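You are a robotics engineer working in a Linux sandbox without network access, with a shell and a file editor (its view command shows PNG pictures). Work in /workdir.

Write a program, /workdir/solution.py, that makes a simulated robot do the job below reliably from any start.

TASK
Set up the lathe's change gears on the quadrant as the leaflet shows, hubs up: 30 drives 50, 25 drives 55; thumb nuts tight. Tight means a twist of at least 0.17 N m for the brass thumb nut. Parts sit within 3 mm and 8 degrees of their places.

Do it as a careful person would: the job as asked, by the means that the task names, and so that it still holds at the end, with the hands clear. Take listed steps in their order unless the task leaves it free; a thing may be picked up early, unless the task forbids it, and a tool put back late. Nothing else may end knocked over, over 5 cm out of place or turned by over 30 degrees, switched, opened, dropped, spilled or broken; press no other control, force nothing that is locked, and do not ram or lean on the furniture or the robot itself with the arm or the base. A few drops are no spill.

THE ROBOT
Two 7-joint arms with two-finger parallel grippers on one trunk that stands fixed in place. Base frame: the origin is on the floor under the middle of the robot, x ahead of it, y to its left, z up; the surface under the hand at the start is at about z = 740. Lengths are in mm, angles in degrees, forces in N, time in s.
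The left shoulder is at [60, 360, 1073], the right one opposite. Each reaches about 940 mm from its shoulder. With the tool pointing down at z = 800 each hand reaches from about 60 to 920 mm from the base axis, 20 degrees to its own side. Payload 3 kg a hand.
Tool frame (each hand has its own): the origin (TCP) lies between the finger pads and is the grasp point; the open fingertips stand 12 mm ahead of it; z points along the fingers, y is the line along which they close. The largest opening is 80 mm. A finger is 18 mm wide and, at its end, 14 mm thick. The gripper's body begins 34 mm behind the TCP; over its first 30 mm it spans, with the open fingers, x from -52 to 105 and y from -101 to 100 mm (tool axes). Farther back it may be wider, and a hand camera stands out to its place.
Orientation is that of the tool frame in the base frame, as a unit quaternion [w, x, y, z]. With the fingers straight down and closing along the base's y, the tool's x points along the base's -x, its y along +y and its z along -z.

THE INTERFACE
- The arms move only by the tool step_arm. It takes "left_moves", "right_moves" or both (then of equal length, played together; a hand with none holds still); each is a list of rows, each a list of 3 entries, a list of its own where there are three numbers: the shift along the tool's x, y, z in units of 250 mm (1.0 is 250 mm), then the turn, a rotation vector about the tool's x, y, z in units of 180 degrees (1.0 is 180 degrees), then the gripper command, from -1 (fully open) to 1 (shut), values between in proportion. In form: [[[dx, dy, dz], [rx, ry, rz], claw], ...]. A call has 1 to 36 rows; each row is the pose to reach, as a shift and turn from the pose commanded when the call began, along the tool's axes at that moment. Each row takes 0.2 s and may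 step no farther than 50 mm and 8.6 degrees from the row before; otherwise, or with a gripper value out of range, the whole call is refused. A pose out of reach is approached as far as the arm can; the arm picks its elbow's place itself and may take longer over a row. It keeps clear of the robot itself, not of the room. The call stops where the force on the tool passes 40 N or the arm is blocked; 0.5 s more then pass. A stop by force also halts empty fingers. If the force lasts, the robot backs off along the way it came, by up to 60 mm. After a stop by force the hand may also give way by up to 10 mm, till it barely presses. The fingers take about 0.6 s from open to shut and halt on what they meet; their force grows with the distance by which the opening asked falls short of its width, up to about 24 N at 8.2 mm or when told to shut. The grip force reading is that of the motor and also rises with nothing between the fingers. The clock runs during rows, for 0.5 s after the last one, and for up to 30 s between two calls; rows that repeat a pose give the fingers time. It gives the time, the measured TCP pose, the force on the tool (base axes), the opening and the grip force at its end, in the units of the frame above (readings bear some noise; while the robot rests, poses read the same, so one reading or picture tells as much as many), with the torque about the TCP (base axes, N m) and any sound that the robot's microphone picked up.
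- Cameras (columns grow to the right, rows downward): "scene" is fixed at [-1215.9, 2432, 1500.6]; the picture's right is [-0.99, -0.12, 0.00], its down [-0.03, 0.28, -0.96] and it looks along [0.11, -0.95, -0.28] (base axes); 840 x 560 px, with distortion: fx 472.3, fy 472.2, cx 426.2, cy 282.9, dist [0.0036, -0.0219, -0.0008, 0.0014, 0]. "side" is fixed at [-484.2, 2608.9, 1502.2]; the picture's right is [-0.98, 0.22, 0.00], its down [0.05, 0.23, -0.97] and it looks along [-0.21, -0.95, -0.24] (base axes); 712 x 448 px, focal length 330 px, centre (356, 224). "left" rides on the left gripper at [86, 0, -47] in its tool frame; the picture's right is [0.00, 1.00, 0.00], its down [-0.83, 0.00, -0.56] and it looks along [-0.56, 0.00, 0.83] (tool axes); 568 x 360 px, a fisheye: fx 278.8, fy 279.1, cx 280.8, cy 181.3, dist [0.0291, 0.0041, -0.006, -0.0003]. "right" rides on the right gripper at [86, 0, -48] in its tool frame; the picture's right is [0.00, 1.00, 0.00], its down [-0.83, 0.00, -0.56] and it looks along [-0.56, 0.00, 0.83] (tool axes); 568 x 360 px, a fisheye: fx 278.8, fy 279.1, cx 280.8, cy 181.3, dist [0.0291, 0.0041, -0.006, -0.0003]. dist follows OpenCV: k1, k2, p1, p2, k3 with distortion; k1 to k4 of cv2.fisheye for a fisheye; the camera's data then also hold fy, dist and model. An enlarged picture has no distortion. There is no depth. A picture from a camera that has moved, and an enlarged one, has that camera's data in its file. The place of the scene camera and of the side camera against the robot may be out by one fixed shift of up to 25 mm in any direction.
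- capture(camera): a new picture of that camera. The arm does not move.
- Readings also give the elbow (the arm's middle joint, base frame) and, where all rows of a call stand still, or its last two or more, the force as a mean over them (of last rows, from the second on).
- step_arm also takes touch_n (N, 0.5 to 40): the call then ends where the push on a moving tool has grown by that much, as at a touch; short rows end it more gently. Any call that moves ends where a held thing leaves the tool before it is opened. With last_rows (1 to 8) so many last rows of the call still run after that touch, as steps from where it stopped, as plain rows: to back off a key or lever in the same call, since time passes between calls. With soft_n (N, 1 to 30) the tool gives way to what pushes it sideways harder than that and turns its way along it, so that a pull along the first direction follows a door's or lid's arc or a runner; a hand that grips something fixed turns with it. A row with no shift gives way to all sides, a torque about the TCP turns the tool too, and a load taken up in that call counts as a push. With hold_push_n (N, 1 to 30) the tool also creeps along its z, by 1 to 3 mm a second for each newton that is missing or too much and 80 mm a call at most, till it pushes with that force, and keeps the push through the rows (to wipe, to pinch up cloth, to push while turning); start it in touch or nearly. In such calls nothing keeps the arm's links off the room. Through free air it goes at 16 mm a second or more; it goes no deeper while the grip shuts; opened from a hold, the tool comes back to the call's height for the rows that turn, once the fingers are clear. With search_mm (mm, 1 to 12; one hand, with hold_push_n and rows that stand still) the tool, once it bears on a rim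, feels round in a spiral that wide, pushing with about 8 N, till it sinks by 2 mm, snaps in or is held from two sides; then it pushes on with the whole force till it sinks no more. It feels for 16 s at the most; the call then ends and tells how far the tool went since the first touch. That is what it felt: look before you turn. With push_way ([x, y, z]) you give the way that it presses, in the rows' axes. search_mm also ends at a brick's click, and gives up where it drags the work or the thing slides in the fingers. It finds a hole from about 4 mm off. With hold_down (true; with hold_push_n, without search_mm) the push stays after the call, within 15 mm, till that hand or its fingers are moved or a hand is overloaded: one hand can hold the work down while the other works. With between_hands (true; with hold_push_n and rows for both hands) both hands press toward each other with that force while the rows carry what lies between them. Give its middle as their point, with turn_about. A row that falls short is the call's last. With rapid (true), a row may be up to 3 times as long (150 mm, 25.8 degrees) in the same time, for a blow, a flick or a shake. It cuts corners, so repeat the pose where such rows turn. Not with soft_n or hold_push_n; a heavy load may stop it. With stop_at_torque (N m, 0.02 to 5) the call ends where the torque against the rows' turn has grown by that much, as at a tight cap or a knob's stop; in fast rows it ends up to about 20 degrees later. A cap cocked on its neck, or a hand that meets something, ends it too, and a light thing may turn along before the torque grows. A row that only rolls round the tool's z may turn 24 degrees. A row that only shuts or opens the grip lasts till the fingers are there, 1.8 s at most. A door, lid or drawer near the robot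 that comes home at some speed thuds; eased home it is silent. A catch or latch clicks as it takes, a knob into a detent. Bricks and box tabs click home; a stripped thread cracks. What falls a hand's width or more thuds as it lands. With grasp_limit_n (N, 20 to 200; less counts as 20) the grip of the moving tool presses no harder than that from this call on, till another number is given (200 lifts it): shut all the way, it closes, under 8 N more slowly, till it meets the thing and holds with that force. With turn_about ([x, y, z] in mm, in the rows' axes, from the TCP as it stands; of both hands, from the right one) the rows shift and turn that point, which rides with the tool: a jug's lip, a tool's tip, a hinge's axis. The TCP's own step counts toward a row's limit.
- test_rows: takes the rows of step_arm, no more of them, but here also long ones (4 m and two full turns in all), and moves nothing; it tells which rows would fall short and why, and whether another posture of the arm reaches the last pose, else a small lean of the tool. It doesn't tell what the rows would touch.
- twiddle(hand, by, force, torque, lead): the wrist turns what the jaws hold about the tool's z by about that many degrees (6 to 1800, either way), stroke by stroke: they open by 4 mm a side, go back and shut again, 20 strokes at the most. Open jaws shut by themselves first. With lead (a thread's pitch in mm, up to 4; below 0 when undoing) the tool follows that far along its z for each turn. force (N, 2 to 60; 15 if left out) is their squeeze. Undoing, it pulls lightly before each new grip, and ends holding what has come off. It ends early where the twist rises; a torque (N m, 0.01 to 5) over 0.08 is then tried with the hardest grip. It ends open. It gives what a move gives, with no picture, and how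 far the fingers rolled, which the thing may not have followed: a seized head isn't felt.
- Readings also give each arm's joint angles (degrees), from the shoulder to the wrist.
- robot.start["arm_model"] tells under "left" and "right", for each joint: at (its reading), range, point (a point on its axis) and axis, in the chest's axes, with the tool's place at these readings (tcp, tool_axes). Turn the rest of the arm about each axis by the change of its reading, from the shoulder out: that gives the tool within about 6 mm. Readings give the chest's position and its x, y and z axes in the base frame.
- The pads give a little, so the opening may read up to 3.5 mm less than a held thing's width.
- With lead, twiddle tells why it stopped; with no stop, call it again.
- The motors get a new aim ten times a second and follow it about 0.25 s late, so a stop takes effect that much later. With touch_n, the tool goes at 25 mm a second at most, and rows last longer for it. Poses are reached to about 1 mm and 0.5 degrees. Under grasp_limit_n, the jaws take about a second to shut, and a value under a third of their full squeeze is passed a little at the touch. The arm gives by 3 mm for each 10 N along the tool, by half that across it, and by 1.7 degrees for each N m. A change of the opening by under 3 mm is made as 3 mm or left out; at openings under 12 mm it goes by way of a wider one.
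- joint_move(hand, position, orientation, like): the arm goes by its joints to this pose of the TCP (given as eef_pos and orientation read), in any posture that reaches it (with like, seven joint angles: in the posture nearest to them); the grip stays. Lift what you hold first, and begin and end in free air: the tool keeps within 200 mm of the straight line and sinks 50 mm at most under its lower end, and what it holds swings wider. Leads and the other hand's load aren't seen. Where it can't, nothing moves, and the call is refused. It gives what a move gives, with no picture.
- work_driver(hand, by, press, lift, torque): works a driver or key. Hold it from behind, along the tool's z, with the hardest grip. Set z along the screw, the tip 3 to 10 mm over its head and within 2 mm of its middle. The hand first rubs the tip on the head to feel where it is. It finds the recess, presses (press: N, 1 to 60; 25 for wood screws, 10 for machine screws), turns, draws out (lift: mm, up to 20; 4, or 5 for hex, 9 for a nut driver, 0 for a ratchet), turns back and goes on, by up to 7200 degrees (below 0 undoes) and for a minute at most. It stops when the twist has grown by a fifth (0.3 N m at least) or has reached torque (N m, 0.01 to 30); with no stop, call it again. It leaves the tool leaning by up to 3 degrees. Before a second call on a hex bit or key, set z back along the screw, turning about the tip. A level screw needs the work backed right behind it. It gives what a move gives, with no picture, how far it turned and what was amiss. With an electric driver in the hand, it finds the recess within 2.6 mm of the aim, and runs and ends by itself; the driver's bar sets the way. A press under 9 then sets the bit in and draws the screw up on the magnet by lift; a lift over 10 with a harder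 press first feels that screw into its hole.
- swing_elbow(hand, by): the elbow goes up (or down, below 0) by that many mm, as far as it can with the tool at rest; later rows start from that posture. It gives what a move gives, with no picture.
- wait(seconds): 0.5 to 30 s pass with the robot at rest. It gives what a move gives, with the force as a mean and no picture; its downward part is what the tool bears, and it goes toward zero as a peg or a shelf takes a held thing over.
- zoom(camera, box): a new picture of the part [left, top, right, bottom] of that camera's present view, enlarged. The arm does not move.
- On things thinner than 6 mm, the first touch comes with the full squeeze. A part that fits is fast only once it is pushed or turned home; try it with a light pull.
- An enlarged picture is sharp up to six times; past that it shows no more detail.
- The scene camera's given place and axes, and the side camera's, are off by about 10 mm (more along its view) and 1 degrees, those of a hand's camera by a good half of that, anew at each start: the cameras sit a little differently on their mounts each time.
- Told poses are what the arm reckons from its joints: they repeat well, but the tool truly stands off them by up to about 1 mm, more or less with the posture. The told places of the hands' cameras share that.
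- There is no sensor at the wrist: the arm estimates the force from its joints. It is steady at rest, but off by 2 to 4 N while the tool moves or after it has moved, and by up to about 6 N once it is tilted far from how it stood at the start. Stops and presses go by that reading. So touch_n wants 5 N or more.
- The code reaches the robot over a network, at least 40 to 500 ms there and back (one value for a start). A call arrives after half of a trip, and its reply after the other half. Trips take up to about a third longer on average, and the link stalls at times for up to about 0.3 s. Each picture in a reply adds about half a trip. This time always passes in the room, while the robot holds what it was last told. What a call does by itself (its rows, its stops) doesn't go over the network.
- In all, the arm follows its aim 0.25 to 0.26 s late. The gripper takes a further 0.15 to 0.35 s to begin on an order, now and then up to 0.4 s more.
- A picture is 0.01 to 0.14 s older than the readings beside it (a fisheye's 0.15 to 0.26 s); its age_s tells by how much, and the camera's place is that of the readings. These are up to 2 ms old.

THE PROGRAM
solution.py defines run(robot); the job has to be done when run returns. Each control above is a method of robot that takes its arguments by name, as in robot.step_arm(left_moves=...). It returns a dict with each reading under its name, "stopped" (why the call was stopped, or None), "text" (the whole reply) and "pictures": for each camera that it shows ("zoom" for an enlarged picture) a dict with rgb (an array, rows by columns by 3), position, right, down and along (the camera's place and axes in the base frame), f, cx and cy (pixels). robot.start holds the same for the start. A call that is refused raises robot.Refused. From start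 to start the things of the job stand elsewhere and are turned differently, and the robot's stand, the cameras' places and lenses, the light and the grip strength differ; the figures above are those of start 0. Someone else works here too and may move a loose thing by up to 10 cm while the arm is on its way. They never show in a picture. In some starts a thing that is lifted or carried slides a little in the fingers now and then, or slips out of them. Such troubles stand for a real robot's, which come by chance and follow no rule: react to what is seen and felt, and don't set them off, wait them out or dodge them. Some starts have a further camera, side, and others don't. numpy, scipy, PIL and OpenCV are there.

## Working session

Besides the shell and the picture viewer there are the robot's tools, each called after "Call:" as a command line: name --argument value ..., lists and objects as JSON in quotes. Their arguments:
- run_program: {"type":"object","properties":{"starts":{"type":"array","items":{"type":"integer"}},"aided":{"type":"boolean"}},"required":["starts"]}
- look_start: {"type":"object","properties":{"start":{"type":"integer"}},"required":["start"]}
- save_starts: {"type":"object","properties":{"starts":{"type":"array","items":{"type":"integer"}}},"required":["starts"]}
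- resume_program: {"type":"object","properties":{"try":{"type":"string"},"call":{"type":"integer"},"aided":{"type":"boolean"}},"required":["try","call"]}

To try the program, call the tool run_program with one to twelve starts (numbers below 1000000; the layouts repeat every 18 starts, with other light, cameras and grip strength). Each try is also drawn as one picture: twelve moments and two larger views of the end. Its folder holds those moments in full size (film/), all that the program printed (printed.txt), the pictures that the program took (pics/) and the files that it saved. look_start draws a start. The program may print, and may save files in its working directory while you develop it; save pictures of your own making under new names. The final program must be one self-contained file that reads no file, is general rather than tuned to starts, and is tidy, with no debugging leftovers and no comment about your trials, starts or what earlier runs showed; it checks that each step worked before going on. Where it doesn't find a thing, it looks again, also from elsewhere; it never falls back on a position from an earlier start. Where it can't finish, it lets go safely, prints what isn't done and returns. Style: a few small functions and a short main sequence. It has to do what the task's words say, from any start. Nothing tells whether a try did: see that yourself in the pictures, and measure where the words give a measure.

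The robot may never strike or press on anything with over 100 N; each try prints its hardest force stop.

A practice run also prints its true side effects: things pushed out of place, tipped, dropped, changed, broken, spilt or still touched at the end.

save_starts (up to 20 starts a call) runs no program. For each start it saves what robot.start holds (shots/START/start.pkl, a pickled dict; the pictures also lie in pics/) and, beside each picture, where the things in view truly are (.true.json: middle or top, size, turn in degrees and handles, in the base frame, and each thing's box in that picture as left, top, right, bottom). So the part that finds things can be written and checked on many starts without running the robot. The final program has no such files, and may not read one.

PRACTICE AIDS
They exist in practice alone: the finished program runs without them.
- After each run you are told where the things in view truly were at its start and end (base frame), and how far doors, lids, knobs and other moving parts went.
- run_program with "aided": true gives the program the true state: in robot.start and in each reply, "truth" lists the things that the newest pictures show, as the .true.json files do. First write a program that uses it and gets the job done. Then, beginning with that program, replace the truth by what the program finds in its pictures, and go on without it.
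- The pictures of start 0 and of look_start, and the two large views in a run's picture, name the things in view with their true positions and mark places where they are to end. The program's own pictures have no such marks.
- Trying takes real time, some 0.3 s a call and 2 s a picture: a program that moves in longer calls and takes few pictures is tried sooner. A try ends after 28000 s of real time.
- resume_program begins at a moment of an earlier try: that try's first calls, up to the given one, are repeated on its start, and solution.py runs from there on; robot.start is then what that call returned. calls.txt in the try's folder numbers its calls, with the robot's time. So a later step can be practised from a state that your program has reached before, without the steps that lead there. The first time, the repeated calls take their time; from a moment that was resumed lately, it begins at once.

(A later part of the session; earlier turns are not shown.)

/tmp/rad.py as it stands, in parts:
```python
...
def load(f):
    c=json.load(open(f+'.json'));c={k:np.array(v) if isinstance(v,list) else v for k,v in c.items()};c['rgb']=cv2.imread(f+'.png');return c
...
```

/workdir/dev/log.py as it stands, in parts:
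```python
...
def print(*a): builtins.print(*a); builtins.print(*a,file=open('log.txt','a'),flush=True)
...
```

```bash
cd /workdir; python3 sum.py 039 | grep -v "no washer is to" | cut -c1-200
```

```text
## runs/039_start25 L7
  * 152 * step_arm right [753.4, -173.8, 865.9] [-2.1, -0.8, -2.6] 0.0 stopped in row 8 (right hand): the held thing left the tool; the commanded pose is now the []
  ! 152 55 tooth gear leadscrew -> Trying again: the 55 tooth gear is not between the fingers.
  * 186 * step_arm right [680.4, 101.1, 863.7] [-2.0, 0.3, 1.3] 0.0 stopped in row 10 (right hand): the held thing left the tool; the commanded pose is now th []
  ! 186 washer spindle -> Trying again: the washer is not between the fingers.
  * 187 * step_arm right [645.3, 65.6, 997.2] [-1.1, -1.1, 0.7] 79.4  ['heard: thud']
  END 1997 3970s END cpu 1965
  picks l-12 l-12 l-24 l8 l-40 r-4 r44 l-16 l-12
  rise 0.68 0.72 0.34 0.72 0.53 -0.18 1.08 0.97
  twist 
  right elbow min y -360.0 max z 1384.1
## runs/039_start26 L8
  * 89 * step_arm left [666.1, 132.1, 869.8] [-0.8, -0.8, -1.3] 0.0 stopped in row 14 (left hand): the held thing left the tool; the commanded pose is now the ['heard: thud']
  ! 89 spacer leadscrew -> Trying again: the spacer is not between the fingers.
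  * 122 * step_arm left [720.4, 356.9, 863.3] [-0.1, -0.8, -1.4] 0.0 stopped in row 7 (left hand): the held thing left the tool; the commanded pose is now the  []
  ! 122 50 tooth gear middle -> Trying again: the 50 tooth gear is not between the fingers.
  END 349 1335s END cpu 88
  picks l-8 l0 l-20 l-20 l-88 r20 r8 r44 l-16 l-12 l-32 r44 r20
  rise 0.19 0.69 0.66 0.89 0.84 0.47 1.02 0.96 0.75 1. 1.13 1.45
  twist .1-960 .1-900 .1+260 .27-60 W .18+2 | .1-980 .1-900 .1+250 .27-60 W .18+2 | .1-810 .1-900 .1+448 .27-60 W .18+22 |
  right elbow min y -405.9 max z 1382.1
## runs/039_start27 L9
  ! 83 spacer leadscrew -> Trying again: the spacer is not between the fingers.
  END 329 1301s END cpu 79
  picks l0 l-12 l-8 l-12 r28/-6 r12 l-16 l-12 l-36 l-36 l-28 r32
  rise 0.68 0.47 0.47 0.18 0.66 0.27 1.02 0.81 0.91 1.01 0.92 0.71
  twist .1-960 .1-900 .1+286 .27-60 W .18+18 | .1-960 .1-900 .1+261 .27-60 W .18-40 .18+1 | .1-990 .1-900 .1+262 .27-60 W .18+2 |
  right elbow min y -356.8 max z 1382.8
## runs/039_start28 L10
  ! 120 spacer spindle -> Trying again: the spacer is not between the fingers.
  * 171 * step_arm right [828.9, -207.6, 865.8] [1.8, 1.2, -2.3] 0.0 stopped in row 8 (right hand): the held thing left the tool; the commanded pose is now the []
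  ! 171 55 tooth gear leadscrew -> Trying again: the 55 tooth gear is not between the fingers.
  * 238 * step_arm left [635.3, 259.5, 852.1] [0.7, 2.0, -0.1] 0.0 stopped in row 6 (left hand): the held thing left the tool; the commanded pose is now the  []
  ! 238 washer leadscrew -> Trying again: the washer is not between the fingers.
  END 357 1226s END cpu 86
  picks l-16/-6 l-8 l-4 l-4 l-48 r-8 l-16 l-20 l12 l-28 l-20 r0
  rise 1.05 1.33 0.89 0.84 0.56 0.98 0.75 1.2 1.44 2. 1.99 1.38
  twist .1-1100 .1-930 .1+111 .27-60 W .18+2 | .1-1100 .1-930 .1+86 .27-60 W .18+27 | .1-980 .1-900 .1+260 .27-60 W .18+22 |
  right elbow min y -383.9 max z 1374.0
## runs/039_start29 L11
  * 105 * step_arm left [710.3, 173.2, 869.6] [-0.9, -0.4, 1.0] 0.0 stopped in row 12 (left hand): the held thing left the tool; the commanded pose is now the ['heard: thud']
  ! 105 50 tooth gear middle -> Trying again: the 50 tooth gear is not between the fingers.
  ! 135 spacer spindle -> Trying again: the spacer is no longer where it lay.
  END 343 1301s END cpu 91
  picks l-8 l0 l0 l8 l-8 r24 r12 r44 l-16 l-12 r44 r32 l-20
  rise 0.63 0.57 0.42 0.49 0.58 0.24 1.05 0.84 0.84 1.26 0.93 1.06
  twist .1-970 .1-900 .1+261 .27-60 W .18+2 | .1-980 .1-900 .1+261 .27-60 W .18+2 | .1-960 .1-900 .1+261 .27-60 W .18+2 |
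  right elbow min y -356.0 max z 1382.1
## runs/039_start32 L14
  ! 81 spacer leadscrew -> Trying again: the spacer is no longer where it lay.
  ! 92 spacer leadscrew -> Trying again: the spacer is no longer where it lay.
  ! 109 spacer leadscrew -> Trying again: the spacer is not between the fingers.
  ! 307 thumb nut leadscrew -> Trying again: the thumb nut needs a better hold.
  * 325 * step_arm right [613.9, -17.0, 865.3] [-0.2, 1.8, -0.6] 0.0 stopped in row 12 (right hand): the held thing left the tool; the commanded pose is now th ['heard: thud']
  ! 325 thumb nut leadscrew -> Trying again: the thumb nut is not between the fingers.
  END 360 1128s END cpu 114
  picks l0 l-28 l-4 l-80 r24 r12 r44 l-16 l-12 r36 r24 r0/-24 r36 r32
  rise 0.45 0.54 0.66 0.2 0.57 0.8 1.57 0.65 0.62 1.68 1.72 1.56
  twist .1-970 .1-900 .1+260 .27+2 | .1-980 .1-890 .1+262 .27+2 | .1-990 .1-890 .1+261 .27+22 |
  right elbow min y -415.0 max z 1382.1
## runs/039_start33 L15
  ! 285 thumb nut leadscrew -> Trying again: the thumb nut is not between the fingers.
  END 330 1304s END cpu 74
  picks l8 r48 l0 r20 l-40 r12 r44 l-16 l-12 r40 r36 l-52
  rise 0.08 0.82 0.46 0.43 0.53 0.58 1.05 0.55 0.19 1.42 1.34 0.7
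  twist .1-970 .1-900 .1+260 .27-60 W .18-40 .18+31 | .1-980 .1-900 .1+261 .27-60 W .18+18 | .1-1100 .1-940 .1+86 .27-60 W .18+21 |
  right elbow min y -357.1 max z 1381.9
## runs/039_start34 L16
  END 309 1225s END cpu 67
  picks l-12 l-8 l-4 l-12 l-16/-3 r8 l-20 l-24 l-16 r32 r20 l-16
  rise 0.16 0.54 0.49 1.12 0.3 0.23 0.31 0.76 0.53 1.6 1.18 0.76
  twist .1-980 .1-890 .1+260 .27-60 W .18+2 | .1-980 .1-900 .1+261 .27-60 W .18+1 | .1-1100 .1-930 .1+86 .27-60 W .18+2 |
  right elbow min y -360.9 max z 1379.9
## runs/039_start36 L0
  ! 101 50 tooth gear middle -> Trying again: the 50 tooth gear is not between the fingers.
  ! 154 25 tooth gear middle -> Trying again: the 25 tooth gear needs a better hold.
  f 295 thumb nut middle feel 4.3 [754.49  55.57 840.09] off [0.21 0.03 4.31] F [-3.9, 2.3, 11.4]
  END 326 1134s END cpu 74
  picks l-8 l0 l-4 l-12/-3 r20 l-40 r12 l-16 l-20 l-8 l-40 l-36 r16
  rise 0.77 0.82 0.04 0.95 0.71 0.67 0.99 0.68 1.41 1.2 1.04 0.83
  twist .1-950 .1-900 .1+285 .27-60 W .18+1 | .1-950 .1-900 .1+286 .27+1 | .1-980 .1-900 .1+261 .27+2 |
  sight [('292', [0.97, 0.01, 0.45, -0.23])]
  right elbow min y -385.9 max z 1374.2
## runs/039_start39 L3
  ! 80 spacer leadscrew -> Trying again: the spacer is no longer where it lay.
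  ! 131 spacer spindle -> Trying again: the spacer is not between the fingers.
  ! 180 55 tooth gear leadscrew -> Trying again: the 55 tooth gear is no longer where it lay.
  ! 330 thumb nut leadscrew -> Trying again: the thumb nut needs a better hold.
  END 371 1346s END cpu 100
  picks l0/-24 l0 l-8 l-8 r20 r32 r44 l-12 l-16 r44 l-44 l0/-24 r36
  rise 0.62 0.59 0.54 0.52 1.02 0.69 1.7 0.97 0.61 1.31 0.81 1.3
  twist .1-970 .1-900 .1+260 .27-60 W .18+1 | .1-960 .1-900 .1+301 .27-60 W .18+22 | .1-990 .1-900 .1+251 .27-60 W .18+11 |
  sight [('118', [-0.0, -0.81, -0.1, 0.05]), ('153', [1.05, 0.31, 0.0, 0.04])]
  right elbow min y -360.0 max z 1383.2
```

```bash
cd /workdir; awk '/STEP washer middle/{f=1} f' runs/039_start25/log.txt | head -36 | cut -c1-250; for r in runs/0{22,26,33,37,39}_*; do grep -h -B3 "left the tool" $r/printed.txt $r/log.txt 2>/dev/null | grep "left the tool" | cut -c1-90 | sed "s|^|$r |"; done
```

```text
[212 393s] == STEP washer middle
[214 396s]   fit washer [584.73 260.23 760.93] ax [ 0. -0.  1.] ph -0.0 0.92
[217 402s] feel 0.5 [584.73 260.21 768.75] off [ 0.27 -0.41  0.05] F [1.9, 2.3, 2.1]
[219 406s] picked left yaw -12 pitch 0 w 22.3 washer [0.38 0.33 7.87] ax [-0.  0. -1.] ph 168.0
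[220 406s]   fit washer [584.64 259.97 858.18] ax [0. 0. 1.] ph -0.0 0.78
[220 406s] hold washer [ 0.39 -0.04  7.62] ax [-0.    0.01 -1.  ] ph 168.0 w 22.3
[220 406s] plan_place 0
[222 411s] sight [-0.1  -0.13 -0.08] 0.03
[223 411s]   fit washer [703.51  55.63 854.89] ax [0.01 0.01 1.  ] ph 11.9 0.77
[223 411s] hold washer [ 0.32 -0.01  7.71] ax [-0.01 -0.   -1.  ] ph 168.0 w 22.3
[225 416s] feel 1.5 [703.77  55.16 826.02] off [0.13 0.04 1.48] F [1.9, -0.2, 2.1]
[229 420s]   fit washer [703.75  55.44 819.36] ax [ 0. -0.  1.] ph -0.0 0.81
[229 420s] INSPECT middle washer [0.11 0.16 0.97]
[229 420s] == STEP washer leadscrew
[232 424s]   id [734.77  31.26 760.  ] None
[233 424s]   id [641.77 136.26 760.  ] None
[234 424s]   id [641.77  83.76 760.  ] None
[237 434s]   id [573.27 256.07 760.  ] None
[246 452s]   id [586.27 245.76 775.  ] None
[247 452s]   id [640.27 139.26 775.  ] None
[248 452s]   id [640.27  88.26 775.  ] None
[249 452s]   id [818.77  73.26 775.  ] None
[250 452s]   id [815.77 293.76 775.  ] None
[251 452s]   id [572.77 493.26 775.  ] None
[252 452s]   id [584.77 197.76 775.  ] None
[255 470s]   id [561.27 194.57 775.  ] None
[256 470s]   id [559.77 140.57 775.  ] None
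[257 470s]   id [561.27 248.57 775.  ] None
[258 470s]   id [571.77 487.07 775.  ] None
[262 484s]   id [585.1  105.76 775.  ] None
[263 484s]   id [ 622.6  -194.24  775.  ] None
[264 484s]   id [733.6   66.76 775.  ] None
[265 484s]   id [681.1   60.76 775.  ] None
[266 484s]   id [ 819.1  -123.74  775.  ] None
[267 484s]   id [730.6  -56.24 775.  ] None
[270 499s]   id [573.6  110.07 775.  ] None
runs/026_start2 [184 308s]    * step_arm left [635.7, 139.8, 862.3] [0.6, 1.9, -2.9] 0.0 stopped in row 7 
runs/026_start8 [248 667s]    * step_arm right [541.7, 113.2, 843.7] [-1.3, 0.6, -1.0] 0.0 stopped in row 
runs/033_start14 [101 198s]    * step_arm left [714.7, 183.3, 869.2] [-1.2, -0.3, -0.6] 0.0 stopped in row 
runs/033_start14 [170 326s]    * step_arm right [752.8, -220.6, 824.7] [1.1, 1.7, 0.3] 0.0 stopped in row 4
runs/033_start15 [190 395s]    * step_arm left [676.2, 86.7, 863.6] [0.9, -0.2, -0.9] 0.0 stopped in row 10
runs/033_start15 [291 936s]    * step_arm right [546.0, -19.4, 864.2] [-0.5, 0.0, 0.8] 0.0 stopped in row 8
runs/033_start15 [331 1286s]    * step_arm right [680.9, 8.5, 866.5] [1.1, -1.2, -0.1] 0.0 stopped in row 4
runs/033_start16 [282 958s]    * step_arm left [556.2, 42.7, 866.0] [-1.4, 1.8, -2.6] 0.0 stopped in row 9 
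runs/037_start18 [118 228s]    * step_arm left [821.4, 137.6, 863.7] [0.6, 1.8, -1.4] 0.0 stopped in row 7 
runs/037_start18 [190 365s]    * step_arm right [764.9, -106.4, 869.2] [-0.7, 0.0, -0.4] 0.0 stopped in row
runs/039_start25 [152 288s]    * step_arm right [753.4, -173.8, 865.9] [-2.1, -0.8, -2.6] 0.0 stopped in ro
runs/039_start25 [186 348s]    * step_arm right [680.4, 101.1, 863.7] [-2.0, 0.3, 1.3] 0.0 stopped in row 1
runs/039_start26 [89 174s]    * step_arm left [666.1, 132.1, 869.8] [-0.8, -0.8, -1.3] 0.0 stopped in row 1
runs/039_start26 [122 234s]    * step_arm left [720.4, 356.9, 863.3] [-0.1, -0.8, -1.4] 0.0 stopped in row 
runs/039_start28 [171 294s]    * step_arm right [828.9, -207.6, 865.8] [1.8, 1.2, -2.3] 0.0 stopped in row 
runs/039_start28 [238 397s]    * step_arm left [635.3, 259.5, 852.1] [0.7, 2.0, -0.1] 0.0 stopped in row 6 
runs/039_start29 [105 205s]    * step_arm left [710.3, 173.2, 869.6] [-0.9, -0.4, 1.0] 0.0 stopped in row 1
runs/039_start32 [325 897s]    * step_arm right [613.9, -17.0, 865.3] [-0.2, 1.8, -0.6] 0.0 stopped in row 
```

```bash
cd /workdir; cat > dev/forearm.py <<'P'
import sys,glob,re,pickle,json,numpy as np
from scipy.spatial.transform import Rotation as R
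st=pickle.load(open('/workdir/shots/17/start.pkl','rb')); M=st['arm_model']['right']; C=np.array(st['chest position'])
P=np.array(M['point']);A=np.array(M['axis']);q0=np.array(M['at'])
w=P[4]; e=P[3]; f=A[4]; bulge=w-384*f  # start of the forearm's tube
def fk(q,pts,n):
    pts=np.array(pts,float)
    for i in reversed(range(n)): pts=P[i]+R.from_rotvec(A[i]/np.linalg.norm(A[i])*(q[i]-q0[i]),degrees=True).apply(pts-P[i])
    return pts+C
QY={4:-45,12:-45,16:5}
for run in sys.argv[1:]:
  for d in sorted(glob.glob(f'/workdir/runs/{run}_start*')):
    n=int(d.split('start')[1]); dy=QY.get(n%18,55)-55; rows=[]
    for l in open(d+'/elbow.txt'):
        v=[eval(x) for x in re.findall(r'\[.*?\]',l)]; b=fk(v[2],[bulge+60*f,w],4)
        rows.append((b[0,1]-dy,b[1,1]-dy,b[0,2],l.split()[0],v[0],b[0].round(),v[1]))
    a=min(rows); z=max((r for r in rows if r[0]<-270),key=lambda r:r[2])
    print(d[-11:],'bulge y',round(a[0]),a[3:],'| wrist y',round(min(r[1] for r in rows)),'| z',round(z[2]),z[3],z[5])
P
python3 dev/forearm.py 034 037 039 | cut -c1-220
```

```text
034_start13 bulge y -419 ('308', [739.8, -315.9, 881.5], array([ 415., -419., 1291.]), [314.8, -415.9, 1270.1]) | wrist y -381 | z 1354 292 [ 270. -280. 1354.]
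037_start18 bulge y -380 ('11', [749.3, -345.3, 874.7], array([ 418., -380., 1294.]), [318.8, -377.8, 1270.9]) | wrist y -355 | z 1406 56 [ 265. -270. 1406.]
037_start19 bulge y -346 ('282', [749.1, -345.3, 875.2], array([ 417., -346., 1296.]), [318.0, -349.0, 1273.0]) | wrist y -346 | z 1296 282 [ 417. -346. 1296.]
037_start20 bulge y -360 ('2', [750.1, -345.6, 875.1], array([ 418., -360., 1295.]), [319.0, -360.9, 1272.0]) | wrist y -350 | z 1406 58 [ 268. -278. 1406.]Traceback (most recent call last):
  File "/workdir/dev/forearm.py", line 17, in <module>
    a=min(rows); z=max((r for r in rows if r[0]<-270),key=lambda r:r[2])
                   ~~~^^^^^^^^^^^^^^^^^^^^^^^^^^^^^^^^^^^^^^^^^^^^^^^^^^
ValueError: max() iterable argument is empty
```

```bash
cd /workdir; sed -i 's/z=max((r for r in rows if r\[0\]<-270),key=lambda r:r\[2\])/z=max((r for r in rows if r[0]<-240),key=lambda r:r[2],default=rows[0])/' dev/forearm.py; python3 dev/forearm.py 037 039 | cut -c1-220; grep -n "" runs/039_start32/elbow.txt | awk '{print}' | grep -B8 -A6 "\-415.0" | cut -c1-150 | head -40
```

```text
037_start18 bulge y -380 ('11', [749.3, -345.3, 874.7], array([ 418., -380., 1294.]), [318.8, -377.8, 1270.9]) | wrist y -355 | z 1406 56 [ 265. -270. 1406.]
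037_start19 bulge y -346 ('282', [749.1, -345.3, 875.2], array([ 417., -346., 1296.]), [318.0, -349.0, 1273.0]) | wrist y -346 | z 1412 53 [ 234. -256. 1412.]
037_start20 bulge y -360 ('2', [750.1, -345.6, 875.1], array([ 418., -360., 1295.]), [319.0, -360.9, 1272.0]) | wrist y -350 | z 1406 58 [ 268. -278. 1406.]
037_start22 bulge y -267 ('2', [750.6, -345.3, 874.9], array([ 419., -367., 1294.]), [318.9, -367.1, 1272.0]) | wrist y -251 | z 1296 324 [ 417. -346. 1296.]
037_start24 bulge y -378 ('21', [749.9, -345.1, 874.7], array([ 419., -378., 1294.]), [319.0, -377.1, 1271.0]) | wrist y -354 | z 1414 56 [ 239. -276. 1414.]
037_start44 bulge y -407 ('21', [750.4, -344.3, 875.1], array([ 419., -407., 1289.]), [320.0, -401.0, 1267.2]) | wrist y -361 | z 1413 59 [ 244. -276. 1413.]
037_start49 bulge y -411 ('10', [750.6, -345.0, 875.3], array([ 419., -411., 1289.]), [320.1, -405.0, 1266.0]) | wrist y -363 | z 1412 61 [ 243. -274. 1412.]
037_start52 bulge y -311 ('3', [750.0, -344.8, 875.5], array([ 418., -361., 1295.]), [319.2, -362.1, 1271.9]) | wrist y -299 | z 1411 55 [ 257. -291. 1411.]
039_start25 bulge y -359 ('2', [749.8, -344.9, 875.1], array([ 418., -359., 1295.]), [318.8, -359.0, 1273.0]) | wrist y -349 | z 1413 1907 [ 242. -273. 1413.]
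039_start26 bulge y -412 ('14', [749.9, -344.9, 875.0], array([ 419., -412., 1288.]), [318.9, -405.9, 1266.1]) | wrist y -363 | z 1413 60 [ 243. -274. 1413.]
039_start27 bulge y -355 ('2', [750.2, -344.7, 874.8], array([ 418., -355., 1295.]), [318.9, -356.8, 1271.8]) | wrist y -347 | z 1412 58 [ 241. -271. 1412.]
039_start28 bulge y -387 ('10', [749.2, -344.6, 874.0], array([ 419., -387., 1292.]), [319.0, -383.9, 1269.9]) | wrist y -356 | z 1406 61 [ 266. -274. 1406.]
039_start29 bulge y -354 ('11', [749.3, -345.1, 875.2], array([ 418., -354., 1296.]), [318.0, -356.0, 1273.0]) | wrist y -348 | z 1412 59 [ 242. -270. 1412.]
039_start32 bulge y -422 ('11', [749.1, -345.5, 874.8], array([ 418., -422., 1286.]), [318.9, -415.0, 1263.8]) | wrist y -366 | z 1412 58 [ 244. -273. 1412.]
039_start33 bulge y -355 ('11', [749.7, -344.9, 875.2], array([ 418., -355., 1295.]), [317.9, -357.1, 1273.0]) | wrist y -348 | z 1412 55 [ 241. -271. 1412.]
039_start34 bulge y -310 ('11', [749.1, -345.4, 875.0], array([ 418., -360., 1296.]), [317.9, -360.9, 1273.2]) | wrist y -300 | z 1410 57 [ 258. -292. 1410.]
039_start36 bulge y -389 ('3', [749.9, -344.9, 875.1], array([ 419., -389., 1292.]), [319.0, -385.9, 1270.1]) | wrist y -357 | z 1406 58 [ 267. -276. 1406.]
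039_start39 bulge y -358 ('2', [750.6, -345.0, 875.3], array([ 418., -358., 1295.]), [318.9, -360.0, 1271.9]) | wrist y -348 | z 1414 57 [ 240. -275. 1414.]
1:1 step_arm [679.6, -200.2, 899.2] [291.9, -381.2, 1301.9] [-16.8, 32.7, 34.5, 105.8, -23.9, 48.9, 29.5] [501.0, 200.4, 1045.1] [73.0, 348.0, 1399.2]
2:2 swing_elbow [680.6, -200.0, 900.1] [289.0, -370.1, 1306.2] [-12.8, 31.4, 30.0, 105.9, -20.4, 48.2, 27.3] [501.0, 200.3, 1045.0] [73.0, 348.0, 1399
3:3 step_arm [749.1, -345.5, 874.9] [318.9, -415.0, 1263.8] [-19.4, 40.6, 24.6, 93.0, -20.4, 51.0, 12.9] [501.1, 200.3, 1045.0] [73.0, 348.0, 1399.2] 
4:4 step_arm [749.1, -345.4, 874.8] [318.9, -415.0, 1263.8] [-19.4, 40.6, 24.5, 93.0, -20.4, 50.9, 12.9] [520.0, 150.2, 1030.1] [111.0, 332.8, 1394.0]
5:7 step_arm [749.1, -345.2, 874.9] [318.9, -415.0, 1263.8] [-19.3, 40.6, 24.5, 93.0, -20.4, 50.9, 12.9] [685.4, 50.5, 906.9] [298.2, 268.1, 1277.1] [
6:9 step_arm [749.2, -345.0, 874.9] [318.9, -415.0, 1263.8] [-19.3, 40.6, 24.5, 93.0, -20.4, 50.9, 12.9] [689.1, 52.3, 906.8] [309.0, 288.0, 1272.0] [
7:11 swing_elbow [749.1, -345.5, 874.8] [318.9, -415.0, 1263.8] [-19.4, 40.6, 24.5, 93.0, -20.4, 50.9, 12.9] [689.1, 52.0, 907.1] [291.0, 252.2, 1277.
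8:12 step_arm [749.1, -345.1, 874.8] [318.9, -415.0, 1263.8] [-19.3, 40.6, 24.5, 93.0, -20.4, 50.9, 12.9] [655.0, 90.2, 899.8] [254.0, 285.1, 1325.1] 
9:14 step_arm [749.2, -345.2, 874.8] [318.9, -415.0, 1263.8] [-19.3, 40.6, 24.5, 93.0, -20.4, 50.9, 12.9] [707.5, 48.0, 897.9] [334.1, 220.1, 1182.9] 
10:16 step_arm [749.1, -345.1, 874.8] [318.9, -415.0, 1263.8] [-19.3, 40.6, 24.5, 93.0, -20.4, 50.9, 12.9] [685.4, 45.0, 906.7] [266.0, 202.0, 1270.9]
11:18 step_arm [749.1, -345.2, 874.8] [318.9, -415.0, 1263.8] [-19.3, 40.6, 24.5, 93.0, -20.4, 50.9, 12.9] [662.4, 62.3, 903.9] [250.0, 241.1, 1309.8]
12:20 step_arm [749.1, -345.1, 874.8] [319.1, -414.1, 1264.0] [-19.3, 40.6, 24.5, 93.0, -20.3, 50.9, 12.9] [449.7, 379.1, 1000.8] [16.1, 418.1, 1391.1
13:21 swing_elbow [749.2, -345.0, 875.0] [318.8, -393.0, 1269.0] [-12.4, 38.9, 16.1, 93.3, -13.1, 49.7, 8.8] [449.9, 378.9, 1000.8] [16.1, 418.1, 1391
14:22 step_arm [685.3, 52.5, 909.8] [324.9, -242.0, 1223.0] [17.5, 49.1, 23.5, 72.0, -19.7, 63.1, 9.5] [449.8, 378.8, 1000.9] [16.1, 418.1, 1391.1] [2
15:24 swing_elbow [685.3, 52.3, 910.2] [315.8, -230.0, 1227.9] [22.5, 47.5, 15.9, 72.4, -13.1, 62.0, 6.4] [449.9, 378.7, 1000.9] [16.1, 418.1, 1391.1]
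16:25 step_arm [685.3, 56.8, 910.4] [305.0, -210.9, 1229.1] [29.5, 47.0, 6.2, 71.9, -5.4, 61.3, 57.8] [449.8, 378.8, 1000.9] [16.1, 418.1, 1391.1] [22
17:27 step_arm [635.6, 47.8, 903.5] [255.0, -227.0, 1298.2] [33.6, 31.7, 2.1, 105.3, -25.5, 25.3, 48.3] [449.8, 378.7, 1000.9] [16.1, 418.1, 1391.1] [
```

```bash
cd /workdir; for d in runs/03[79]_start*; do head -1 $d/elbow.txt | cut -c1-150; done; grep -n "no longer\|id \[\|fit " runs/039_start32/log.txt | sed -n 14,50p | cut -c1-140
```

```text
1 step_arm [680.4, -200.7, 899.9] [286.0, -357.9, 1308.8] [-8.2, 30.1, 24.8, 106.1, -16.6, 47.4, 24.8] [591.2, 243.2, 1068.1] [138.2, 343.0, 1390.0] [
1 step_arm [680.0, -199.8, 900.3] [247.0, -209.0, 1294.0] [52.2, 35.7, -42.2, 105.2, 30.4, 50.9, -4.6] [607.2, 272.7, 1045.0] [154.9, 346.0, 1385.1] [
1 step_arm [679.8, -199.5, 899.6] [275.1, -316.1, 1315.1] [9.4, 27.7, 5.6, 106.6, -3.6, 46.0, 16.8] [585.3, 163.7, 1060.3] [152.0, 327.1, 1385.1] [15.
1 step_arm [679.6, -200.0, 899.8] [276.0, -322.0, 1315.0] [6.8, 27.8, 8.3, 106.6, -5.4, 46.0, 17.9] [625.9, 130.9, 1094.9] [186.8, 312.0, 1370.0] [17.
1 step_arm [680.0, -200.3, 900.1] [279.0, -332.0, 1313.0] [2.5, 28.2, 12.9, 106.4, -8.4, 46.4, 19.8] [563.2, 223.4, 1013.3] [137.1, 339.1, 1390.0] [9.
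1 step_arm [679.6, -200.0, 899.7] [291.0, -379.0, 1303.0] [-16.1, 32.4, 33.7, 105.8, -23.2, 48.7, 29.2] [613.6, 297.9, 1022.1] [166.9, 349.1, 1381.1] 
1 step_arm [679.8, -199.6, 900.0] [291.1, -379.0, 1303.0] [-16.2, 32.5, 33.9, 105.7, -23.4, 49.0, 29.2] [577.1, 240.0, 1065.5] [126.9, 342.9, 1391.9] 
1 step_arm [679.8, -200.8, 899.7] [275.1, -317.9, 1315.1] [8.8, 27.6, 6.0, 106.7, -3.9, 46.0, 16.8] [623.1, 205.7, 1070.6] [172.8, 332.0, 1377.9] [10.
1 step_arm [679.7, -200.6, 899.9] [275.0, -314.9, 1315.0] [9.9, 27.6, 4.8, 106.6, -3.2, 45.9, 16.4] [544.9, 258.6, 1072.1] [90.9, 347.8, 1398.1] [5.5,
1 step_arm [679.9, -199.8, 899.5] [292.1, -379.1, 1302.9] [-16.2, 32.5, 33.8, 105.7, -23.4, 48.8, 29.2] [520.3, 170.3, 1053.7] [97.0, 340.8, 1396.8] [
1 step_arm [679.9, -200.2, 900.0] [274.0, -313.1, 1314.9] [11.0, 27.6, 3.8, 106.6, -2.4, 46.0, 16.0] [479.0, 225.7, 1080.6] [34.2, 359.0, 1399.1] [13.
1 step_arm [680.5, -199.7, 899.7] [281.0, -339.1, 1312.0] [-0.4, 28.6, 16.3, 106.4, -10.8, 46.4, 21.4] [474.4, 267.0, 1085.2] [16.0, 356.0, 1397.0] [6
1 step_arm [679.7, -200.1, 899.6] [274.0, -310.9, 1315.1] [11.6, 27.6, 3.1, 106.6, -2.0, 45.9, 15.6] [581.5, 275.6, 1029.9] [138.0, 346.9, 1390.0] [1.
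1 step_arm [679.6, -200.2, 899.2] [291.9, -381.2, 1301.9] [-16.8, 32.7, 34.5, 105.8, -23.9, 48.9, 29.5] [501.0, 200.4, 1045.1] [73.0, 348.0, 1399.2] [
1 step_arm [680.3, -200.2, 899.7] [275.0, -313.0, 1315.0] [11.0, 27.7, 3.7, 106.5, -2.4, 45.9, 16.0] [481.9, 238.0, 1075.1] [33.0, 353.0, 1398.0] [8.3
1 step_arm [679.7, -200.3, 899.5] [275.0, -317.0, 1315.0] [9.1, 27.7, 5.8, 106.6, -3.9, 46.0, 16.7] [574.6, 256.7, 1083.6] [116.0, 346.1, 1393.9] [5.0
1 step_arm [680.4, -200.3, 899.6] [282.1, -341.0, 1311.9] [-1.3, 28.8, 17.1, 106.3, -11.2, 46.6, 21.6] [524.8, 173.3, 1042.0] [103.9, 338.8, 1396.0] [
1 step_arm [679.1, -200.3, 899.7] [275.0, -315.0, 1315.1] [9.9, 27.5, 5.0, 106.8, -3.2, 45.9, 16.5] [538.9, 178.2, 1005.2] [130.1, 333.1, 1390.7] [16.
16:[57 92s]   id [ 764.13 -201.69  760.  ] None
17:[60 106s]   id [520.13 -37.41 760.  ] thumb nut [522.15 -35.12 755.31] ax [-0.46 -0.02  0.89] ph -0.7
19:[63 115s]   fit 30 tooth gear [603.23 356.73 765.57] ax [ 0.01 -0.    1.  ] ph 0.0 0.94
22:[69 124s]   fit 30 tooth gear [603.14 356.32 860.59] ax [ 0. -0.  1.] ph 2.3 0.86
26:[72 129s]   fit 30 tooth gear [681.95 100.9  867.79] ax [0.   0.01 1.  ] ph 1.9 0.85
29:[78 139s]   fit 30 tooth gear [682.68 100.92 797.61] ax [-0.  0.  1.] ph 0.0 0.66
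32:[81 146s]   fit None 0.0
33:Trying again: the spacer is no longer where it lay.
34:[84 148s]   id [ 645.35 -194.25  760.  ] 40 tooth gear [ 644.51 -195.03  765.01] ax [-0.01  0.01  1.  ] ph 0.1
35:[85 148s]   id [ 762.35 -201.75  760.  ] None
36:[86 148s]   id [ 625.85 -192.75  760.  ] None
37:[88 158s]   fit None 0.0
38:[90 161s]   fit None 0.0
40:[92 166s]   fit None 0.0
41:Trying again: the spacer is no longer where it lay.
42:[95 168s]   id [671.2  -94.77 760.  ] 25 tooth gear [670.62 -93.86 765.09] ax [-0. -0.  1.] ph 0.7
43:[96 168s]   id [ 764.2  -202.77  760.  ] None
44:[97 168s]   id [ 624.7  -193.77  760.  ] None
45:[98 168s]   id [645.7   85.23 760.  ] None
46:[99 168s]   id [645.7  137.73 760.  ] None
47:[101 182s]   fit None 0.0
48:[103 186s]   fit None 0.0
50:[106 194s]   fit spacer [771.91 135.02 765.39] ax [0.01 0.   1.  ] ph 0.0 0.95
53:[114 205s]   id [781.2  78.1 760. ] spacer [779.72  81.42 765.16] ax [ 0.01 -0.    1.  ] ph -0.0
54:[115 205s]   id [641.7 136.6 760. ] None
55:[116 205s]   id [644.7  96.1 760. ] None
56:[118 215s]   fit None 0.0
57:[120 218s]   fit None 0.0
59:[122 223s]   fit spacer [779.7   80.91 765.79] ax [ 0. -0.  1.] ph -0.0 0.95
62:[128 233s]   fit spacer [780.34  80.45 863.84] ax [ 0. -0.  1.] ph -0.0 0.85
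66:[131 236s]   fit spacer [682.86   9.49 866.75] ax [-0.   -0.01  1.  ] ph 28.2 0.83
69:[137 246s]   fit spacer [682.38   9.23 797.7 ] ax [ 0. -0.  1.] ph -0.0 0.71
72:[139 249s]   fit 50 tooth gear [728.19 326.77 765.06] ax [ 0. -0.  1.] ph 0.0 0.91
75:[145 259s]   fit 50 tooth gear [727.96 326.21 861.34] ax [0. 0. 1.] ph -0.1 0.85
79:[148 264s]   fit 50 tooth gear [704.45  55.14 866.67] ax [-0. -0.  1.] ph -48.1 0.88
82:[154 275s]   fit 50 tooth gear [704.06  55.31 797.82] ax [0. 0. 1.] ph -0.0 0.7
85:[156 280s]   fit spacer [747.09 180.69 765.7 ] ax [-0. -0.  1.] ph 0.0 0.97
```

```bash
cd /workdir && wc -l src/*.py && cat src/a_head.py src/c_hand.py
```

```text
  113 src/a_head.py
  336 src/b_vision.py
  187 src/c_hand.py
  195 src/d_bench.py
  265 src/e_job.py
 1096 total
"""Sets up a lathe's change gears on the quadrant, in the order of the leaflet.

Lengths are in mm and angles in degrees, in the robot's base frame unless said otherwise.
"""
from contextlib import suppress
from dataclasses import dataclass, replace

import cv2
import numpy as np
from scipy.ndimage import binary_erosion, binary_propagation, maximum_filter, uniform_filter1d
from scipy.optimize import least_squares
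from scipy.spatial.transform import Rotation

UP = np.array([0.0, 0.0, 1.0])
BENCH_Z = 740.0


@dataclass(frozen=True)
class Kind:
    """A ring-shaped part; the pads reach `grip` down its wall. A gear's radius and wall are those of its hub."""
    name: str
    radius: float
    bevel: float
    bore: float
    bore_bevel: float
    wall: float
    height: float
    grip: float
    teeth: int = 0

    @property
    def outer(self):
        return MODULE * (self.teeth / 2 + 1) if self.teeth else self.radius


MODULE = 1.25
GEARS = {n: Kind(f"{n} tooth gear", 11.5, 0.4, 6.2, 1.0, 9.0, 17.0, 7.6, n) for n in (25, 30, 40, 50, 55)}
SPACER = Kind("spacer", 11.0, 0.4, 6.2, 1.0, 16.6, 17.0, 10.0)
WASHER = Kind("washer", 12.0, 0.4, 4.3, 0.5, 3.6, 4.0, 3.4)
NUT = Kind("thumb nut", 12.0, 0.6, 4.2, 0.7, 11.4, 12.0, 10.0)
NUT_LEAD = 1.25
SNUG, TIGHT, HARD = 0.1, 0.18, 0.27  # twists in N m

# The quadrant, measured from the middle of its plate's face; x points away from the labels.
STUDS = {"spindle": (-7.0, 45.45), "middle": (14.2, 0.0), "leadscrew": (-7.0, -45.45)}
PLATE = (55.0, 100.0)
LABELS = [(-44.7, 57.0), (-44.7, -57.0)]
LABEL = (5.5, 28.0)
COLLAR_Z, COLLAR_RADIUS = 17.2, 9.75
STUD_Z, STUD_FACE = 67.4, 3.12
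ARM_Z = 11.0
BOARD_X, BOARD_Y, BOARD_Z = (-155.0, 115.0), (-320.0, 320.0), -14.2
PEGS = [(-105.0, y, -1.0) for y in (85.0, 145.0, 205.0)]
LEAFLET_X, LEAFLET_LEAN = 130.0, 0.7
CLOTH_Z = BENCH_Z + 80

STEPS = [(GEARS[30], "spindle"), (SPACER, "leadscrew"), (GEARS[50], "middle"),
         (SPACER, "spindle"), (GEARS[25], "middle"), (GEARS[55], "leadscrew")]
STEPS += [(kind, stud) for kind in (WASHER, NUT) for stud in STUDS]
MESHES_WITH = {GEARS[50]: (GEARS[30], "spindle"), GEARS[55]: (GEARS[25], "middle")}


class Setback(Exception):
    """A step went wrong and may be tried again."""


class Lost(Setback):
    """A part is not where it should be, but can't be far from the given place."""

    def __init__(self, message, place):
        super().__init__(message)
        self.place = place


class NoBite(Setback):
    """A nut turns on its stud without coming to bear."""


# ---------------------------------------------------------------- geometry

def unit(v):
    return v / np.linalg.norm(v, axis=-1, keepdims=True)


def turn(vector):
    return Rotation.from_rotvec(vector, degrees=True).as_matrix()


def angle_between(a, b):
    return np.degrees(np.arccos(np.clip(unit(a) @ unit(b), -1, 1)))


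def heading(v):
    return np.degrees(np.arctan2(v[1], v[0]))


def across(axis):
    """Two unit vectors square to the axis; for an upright axis, the base's x and y."""
    first = unit(np.cross([0, 1, 0] if abs(axis[1]) < 0.9 else [1, 0, 0], axis))
    return first, np.cross(axis, first)


def spokes(axis, count):
    first, second = across(axis)
    angles = np.arange(count)[:, None] * 2 * np.pi / count
    return np.cos(angles) * first + np.sin(angles) * second


def attitude(yaw, pitch=0.0):
    """Tool axes with the fingers down; a positive pitch raises the camera's side."""
    return turn([0, 0, yaw]) @ np.diag([-1.0, 1.0, -1.0]) @ turn([0, pitch, 0])


# ---------------------------------------------------------------- the hands

TIP, PAD = 12.4, 9.0
CAMERA = np.array([86.0, 0.0, -47.3])
CRUISE_Z = 866.0
UPPER_ARM, FOREARM, WRIST, FLANGE = 326.0, 393.0, 88.0, 207.0
# A wall with a shelf stands close beside the right shoulder, so that elbow stays low, ahead and inward.
STEEPEST_UPPER_ARM = {"left": 105.0, "right": 72.0}
HIGHEST_ELBOW = 1380.0
PARKING = {"left": (450.0, 380.0, 1000.0), "right": (750.0, -345.0, 875.0)}
LEEWAY = {"left": 150.0, "right": 200.0}  # how far a hand may cross the middle while the other is parked


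class Hand(Body):
    """One arm with its gripper and camera, and the quadrant as this arm reckons it."""

    def __init__(self, robot, name):
        self.robot, self.name = robot, name
        self.side = 1 if name == "left" else -1
        self.shoulder = np.add(robot.start["chest position"], robot.start["arm_model"][name]["point"][0])
        self.read(robot.start)
        self.lens = robot.start["pictures"][name]
        self.camera_axes = self.axes.T @ self.told_axes(self.lens)
        self.camera_place = CAMERA @ self.camera_axes
        self.camera_turn = np.eye(3)
        self.opening = 80.0
        self.quadrant = None
        self.held = None

    @staticmethod
    def told_axes(raw):
        return np.stack([raw["right"], raw["down"], raw["along"]], 1)

    def read(self, reply):
        w, x, y, z = reply[self.name + "_orientation"]
        self.axes = Rotation.from_quat([x, y, z, w]).as_matrix()
        self.origin = np.array(reply[self.name + "_eef_pos"])
        self.elbow = np.array(reply[self.name + "_elbow"])
        self.width = reply[self.name + "_gripper_width"]
        wound = heading(self.origin - self.shoulder) + self.side * reply[self.name + "_joint angles"][6]
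        self.yaw = wound + (heading(self.axes[:, 1]) - 90 - wound + 180) % 360 - 180
        self.pitch = np.degrees(np.arctan2(self.axes[2, 0], -self.axes[2, 2]))
        return reply

    def play(self, poses, **options):
        """Runs through the poses and tells whether it was stopped on the way."""
        rows = [[list(self.local(position) / 250), list(Rotation.from_matrix(self.axes.T @ axes).as_rotvec() / np.pi),
                 1 - self.opening / 40] for position, axes in poses]
        stopped = self.read(self.robot.step_arm(**{self.name + "_moves": rows}, **options))["stopped"]
        if self.held and (self.width < 12 or "left the tool" in (stopped or "")):
            kind, self.held = self.held.kind, None
            raise Lost(f"the {kind.name} is not between the fingers", self.origin)
        return bool(stopped)

    def move(self, position, yaw=None, pitch=None, within=3.0):
        """Goes smoothly through free air."""
        goal = np.r_[position, self.yaw if yaw is None else yaw, self.pitch if pitch is None else pitch]
        for _ in range(3):
            start = np.r_[self.origin, self.yaw, self.pitch]
            way = goal - start
            count = int(1.5 * max(np.linalg.norm(way[:3]) / (25 if self.held else 45), np.linalg.norm(way[3:]) / 8)) + 2
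            times = np.r_[np.arange(1, count + 1) / count, 1]
            path = start + (times ** 2 * (3 - 2 * times))[:, None] * way
            for leg in np.array_split(path, count // 36 + 1):
                if self.play([(pose[:3], attitude(*pose[3:])) for pose in leg]):
                    raise Setback(f"the {self.name} hand met something on its way")
            if np.linalg.norm(self.origin - position) < within:
                return
        raise Setback(f"the {self.name} hand fell short of its aim")

    def feel_to(self, position, axes, speed=20.0, touch=11.0):
        """Goes straight and slowly till it is there or is held up; gives the distance that is left."""
        count = min(35, int(np.linalg.norm(position - self.origin) / (0.2 * speed)) + 1)
        path = [*np.linspace(self.origin, position, count + 1)[1:], position]
        self.play([(point, axes) for point in path], touch_n=touch)
        return np.linalg.norm(self.origin - position)

    def rise(self):
        """Goes straight up till the hand is above the studs."""
        if self.origin[2] < CRUISE_Z - 3:
            self.move(np.r_[self.origin[:2], CRUISE_Z])

    def tuck_elbow(self):
        """Swings the elbow back up over the arm, if it has drifted outward."""
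        ahead = unit((self.origin - FLANGE * self.axes[:, 2] - self.shoulder) * [1, 1, 0])
        if self.side * np.cross(ahead, self.elbow - self.shoulder)[2] > 25 and self.elbow[2] < HIGHEST_ELBOW - 5:
            with suppress(self.robot.Refused):
                self.read(self.robot.swing_elbow(hand=self.name, by=min(60, HIGHEST_ELBOW - self.elbow[2])))

    def travel(self, position, yaw, pitch, within=80.0):
        self.rise()
        self.tuck_elbow()
        self.move(position, yaw, pitch, within)

    def park(self):
        if np.linalg.norm(self.origin - PARKING[self.name]) > 10:
            self.travel(np.array(PARKING[self.name]), 0, 0)

    def set_jaws(self, opening):
        self.opening = opening
        self.play([(self.origin, self.axes)] * 4)

    def twist(self, by, torque, **options):
        """Turns what is between the jaws clockwise, and tells whether the twist rose to that torque."""
        stopped = self.read(self.robot.twiddle(hand=self.name, by=by, torque=torque, **options))["stopped"]
        return "torque asked for" in (stopped or "")

    def reaches(self, position, yaw, pitch, spare=8.0):
        """Whether the arm is long enough, keeps off the other and the shelf, and can roll its wrist that far."""
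        tool = attitude(yaw, pitch)[:, 2]
        flange = position - FLANGE * tool - self.shoulder
        wrist = flange - WRIST * unit(flange - (flange @ tool) * tool)
        span = np.linalg.norm(wrist)
        if not 250 < span < UPPER_ARM + FOREARM - spare or self.side * position[1] < -LEEWAY[self.name]:
            return False
        bend = np.arccos((UPPER_ARM ** 2 + span ** 2 - FOREARM ** 2) / (2 * UPPER_ARM * span))
        steepness = np.degrees(bend + np.arcsin(wrist[2] / span))
        return steepness < STEEPEST_UPPER_ARM[self.name] and -150 < self.side * (yaw - heading(flange)) < 95

    def picture(self, raw, told=None):
        told = self.told_axes(raw) if told is None else told
        return Picture(raw, self.origin + told @ self.camera_place, told @ self.camera_turn)

    def look(self):
        return self.picture(self.robot.capture(camera=self.name)["pictures"][self.name])

    def zoom(self, point, radius):
        """An enlarged picture of the ball of that radius about the point."""
        view = self.picture(self.lens, self.axes @ self.camera_axes)
        size = np.array(view.image.shape[1::-1])
        rim = view.project(point + radius * spokes(unit(point - view.origin), 12))
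        low, high = rim.min(0), rim.max(0)
        grow = np.maximum(0, 45 - (high - low) / 2)
        box = [int(v) for v in (*np.clip(low - grow, 0, size - 30), *np.clip(high + grow, 30, size))]
        return self.picture(self.robot.zoom(camera=self.name, box=box)["pictures"]["zoom"])

    def view(self, point, distance, yaw, pitch, slant):
        """Goes where the camera sees the point at that slant from straight down, or as near as it reaches."""
        ray = turn([0, 0, yaw]) @ turn([0, -slant, 0]) @ -UP
        place = point - distance * ray - attitude(yaw, pitch) @ CAMERA
        place[2] = max(place[2], CRUISE_Z)
        ways = [unit((place - self.shoulder) * [1, 1, 0]) * step for step in sorted(range(-300, 300, 5), key=abs)]
        self.travel(next((place + way for way in ways if self.reaches(place + way, yaw, pitch, 20)), place), yaw, pitch)


def locate_quadrant(hand):
    """Looks over the bench, from more places if need be, till the quadrant is seen."""
    for place in [(520, 150, 1030), (600, 280, 1000), (560, 0, 1000), (400, 200, 1000)]:
        hand.travel(np.array(place), 0, 0)
        for spot in blue_spots(hand.look()):
            guess = Quadrant(spot - ARM_Z * UP, np.eye(3))
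            picture = hand.zoom(guess.origin, 140)
            guess, _ = fit_quadrant(picture, guess, 40, range(-180, 180, 3))
            guess, share = fit_quadrant(picture, guess.levelled(), 20)
            if share > 0.6:
                return guess.levelled()
    raise Setback("the quadrant is not to be seen")


def calibrate(hand, guess):
    """Finds the camera's true mount and the quadrant's place from views of it all round."""
    toward = heading(guess.origin - hand.shoulder)
    views = []
    for swing, pitch, slant in [(0, 0, 25), (-55, 0, 25), (-25, -22, 45), (20, 18, 12), (55, 0, 25), (0, -10, 35)]:
        hand.view(guess.origin, 215, toward + swing, pitch, slant)
        picture = hand.zoom(guess.origin + 10 * UP, 105)
        seen, share = fit_quadrant(picture, guess, 30)
        if share > 0.5:
            normals = find_edges(picture, *seen.outline(picture), 0.5)
            views.append((hand.origin, picture.axes @ hand.camera_turn.T, normals @ picture.axes))
    if len(views) < 4:
        raise Setback(f"the {hand.name} camera saw too little of the quadrant")

    def quadrant(values):
        return guess.moved([*values[6:9], 0, 0, values[9]])

    def misfit(values):
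        points = quadrant(values).outline(picture)[0]
        return np.concatenate([((points - tool - told @ values[:3]) @ told @ turn(values[3:6]) * normals).sum(1)
                               for tool, told, normals in views])

    values = least_squares(misfit, np.r_[hand.camera_place, np.zeros(7)]).x
    values = least_squares(misfit, values, loss="cauchy", f_scale=0.2).x
    hand.camera_place, hand.camera_turn = values[:3], turn(values[3:6])
    hand.quadrant = replace(quadrant(values), bare=False)
```

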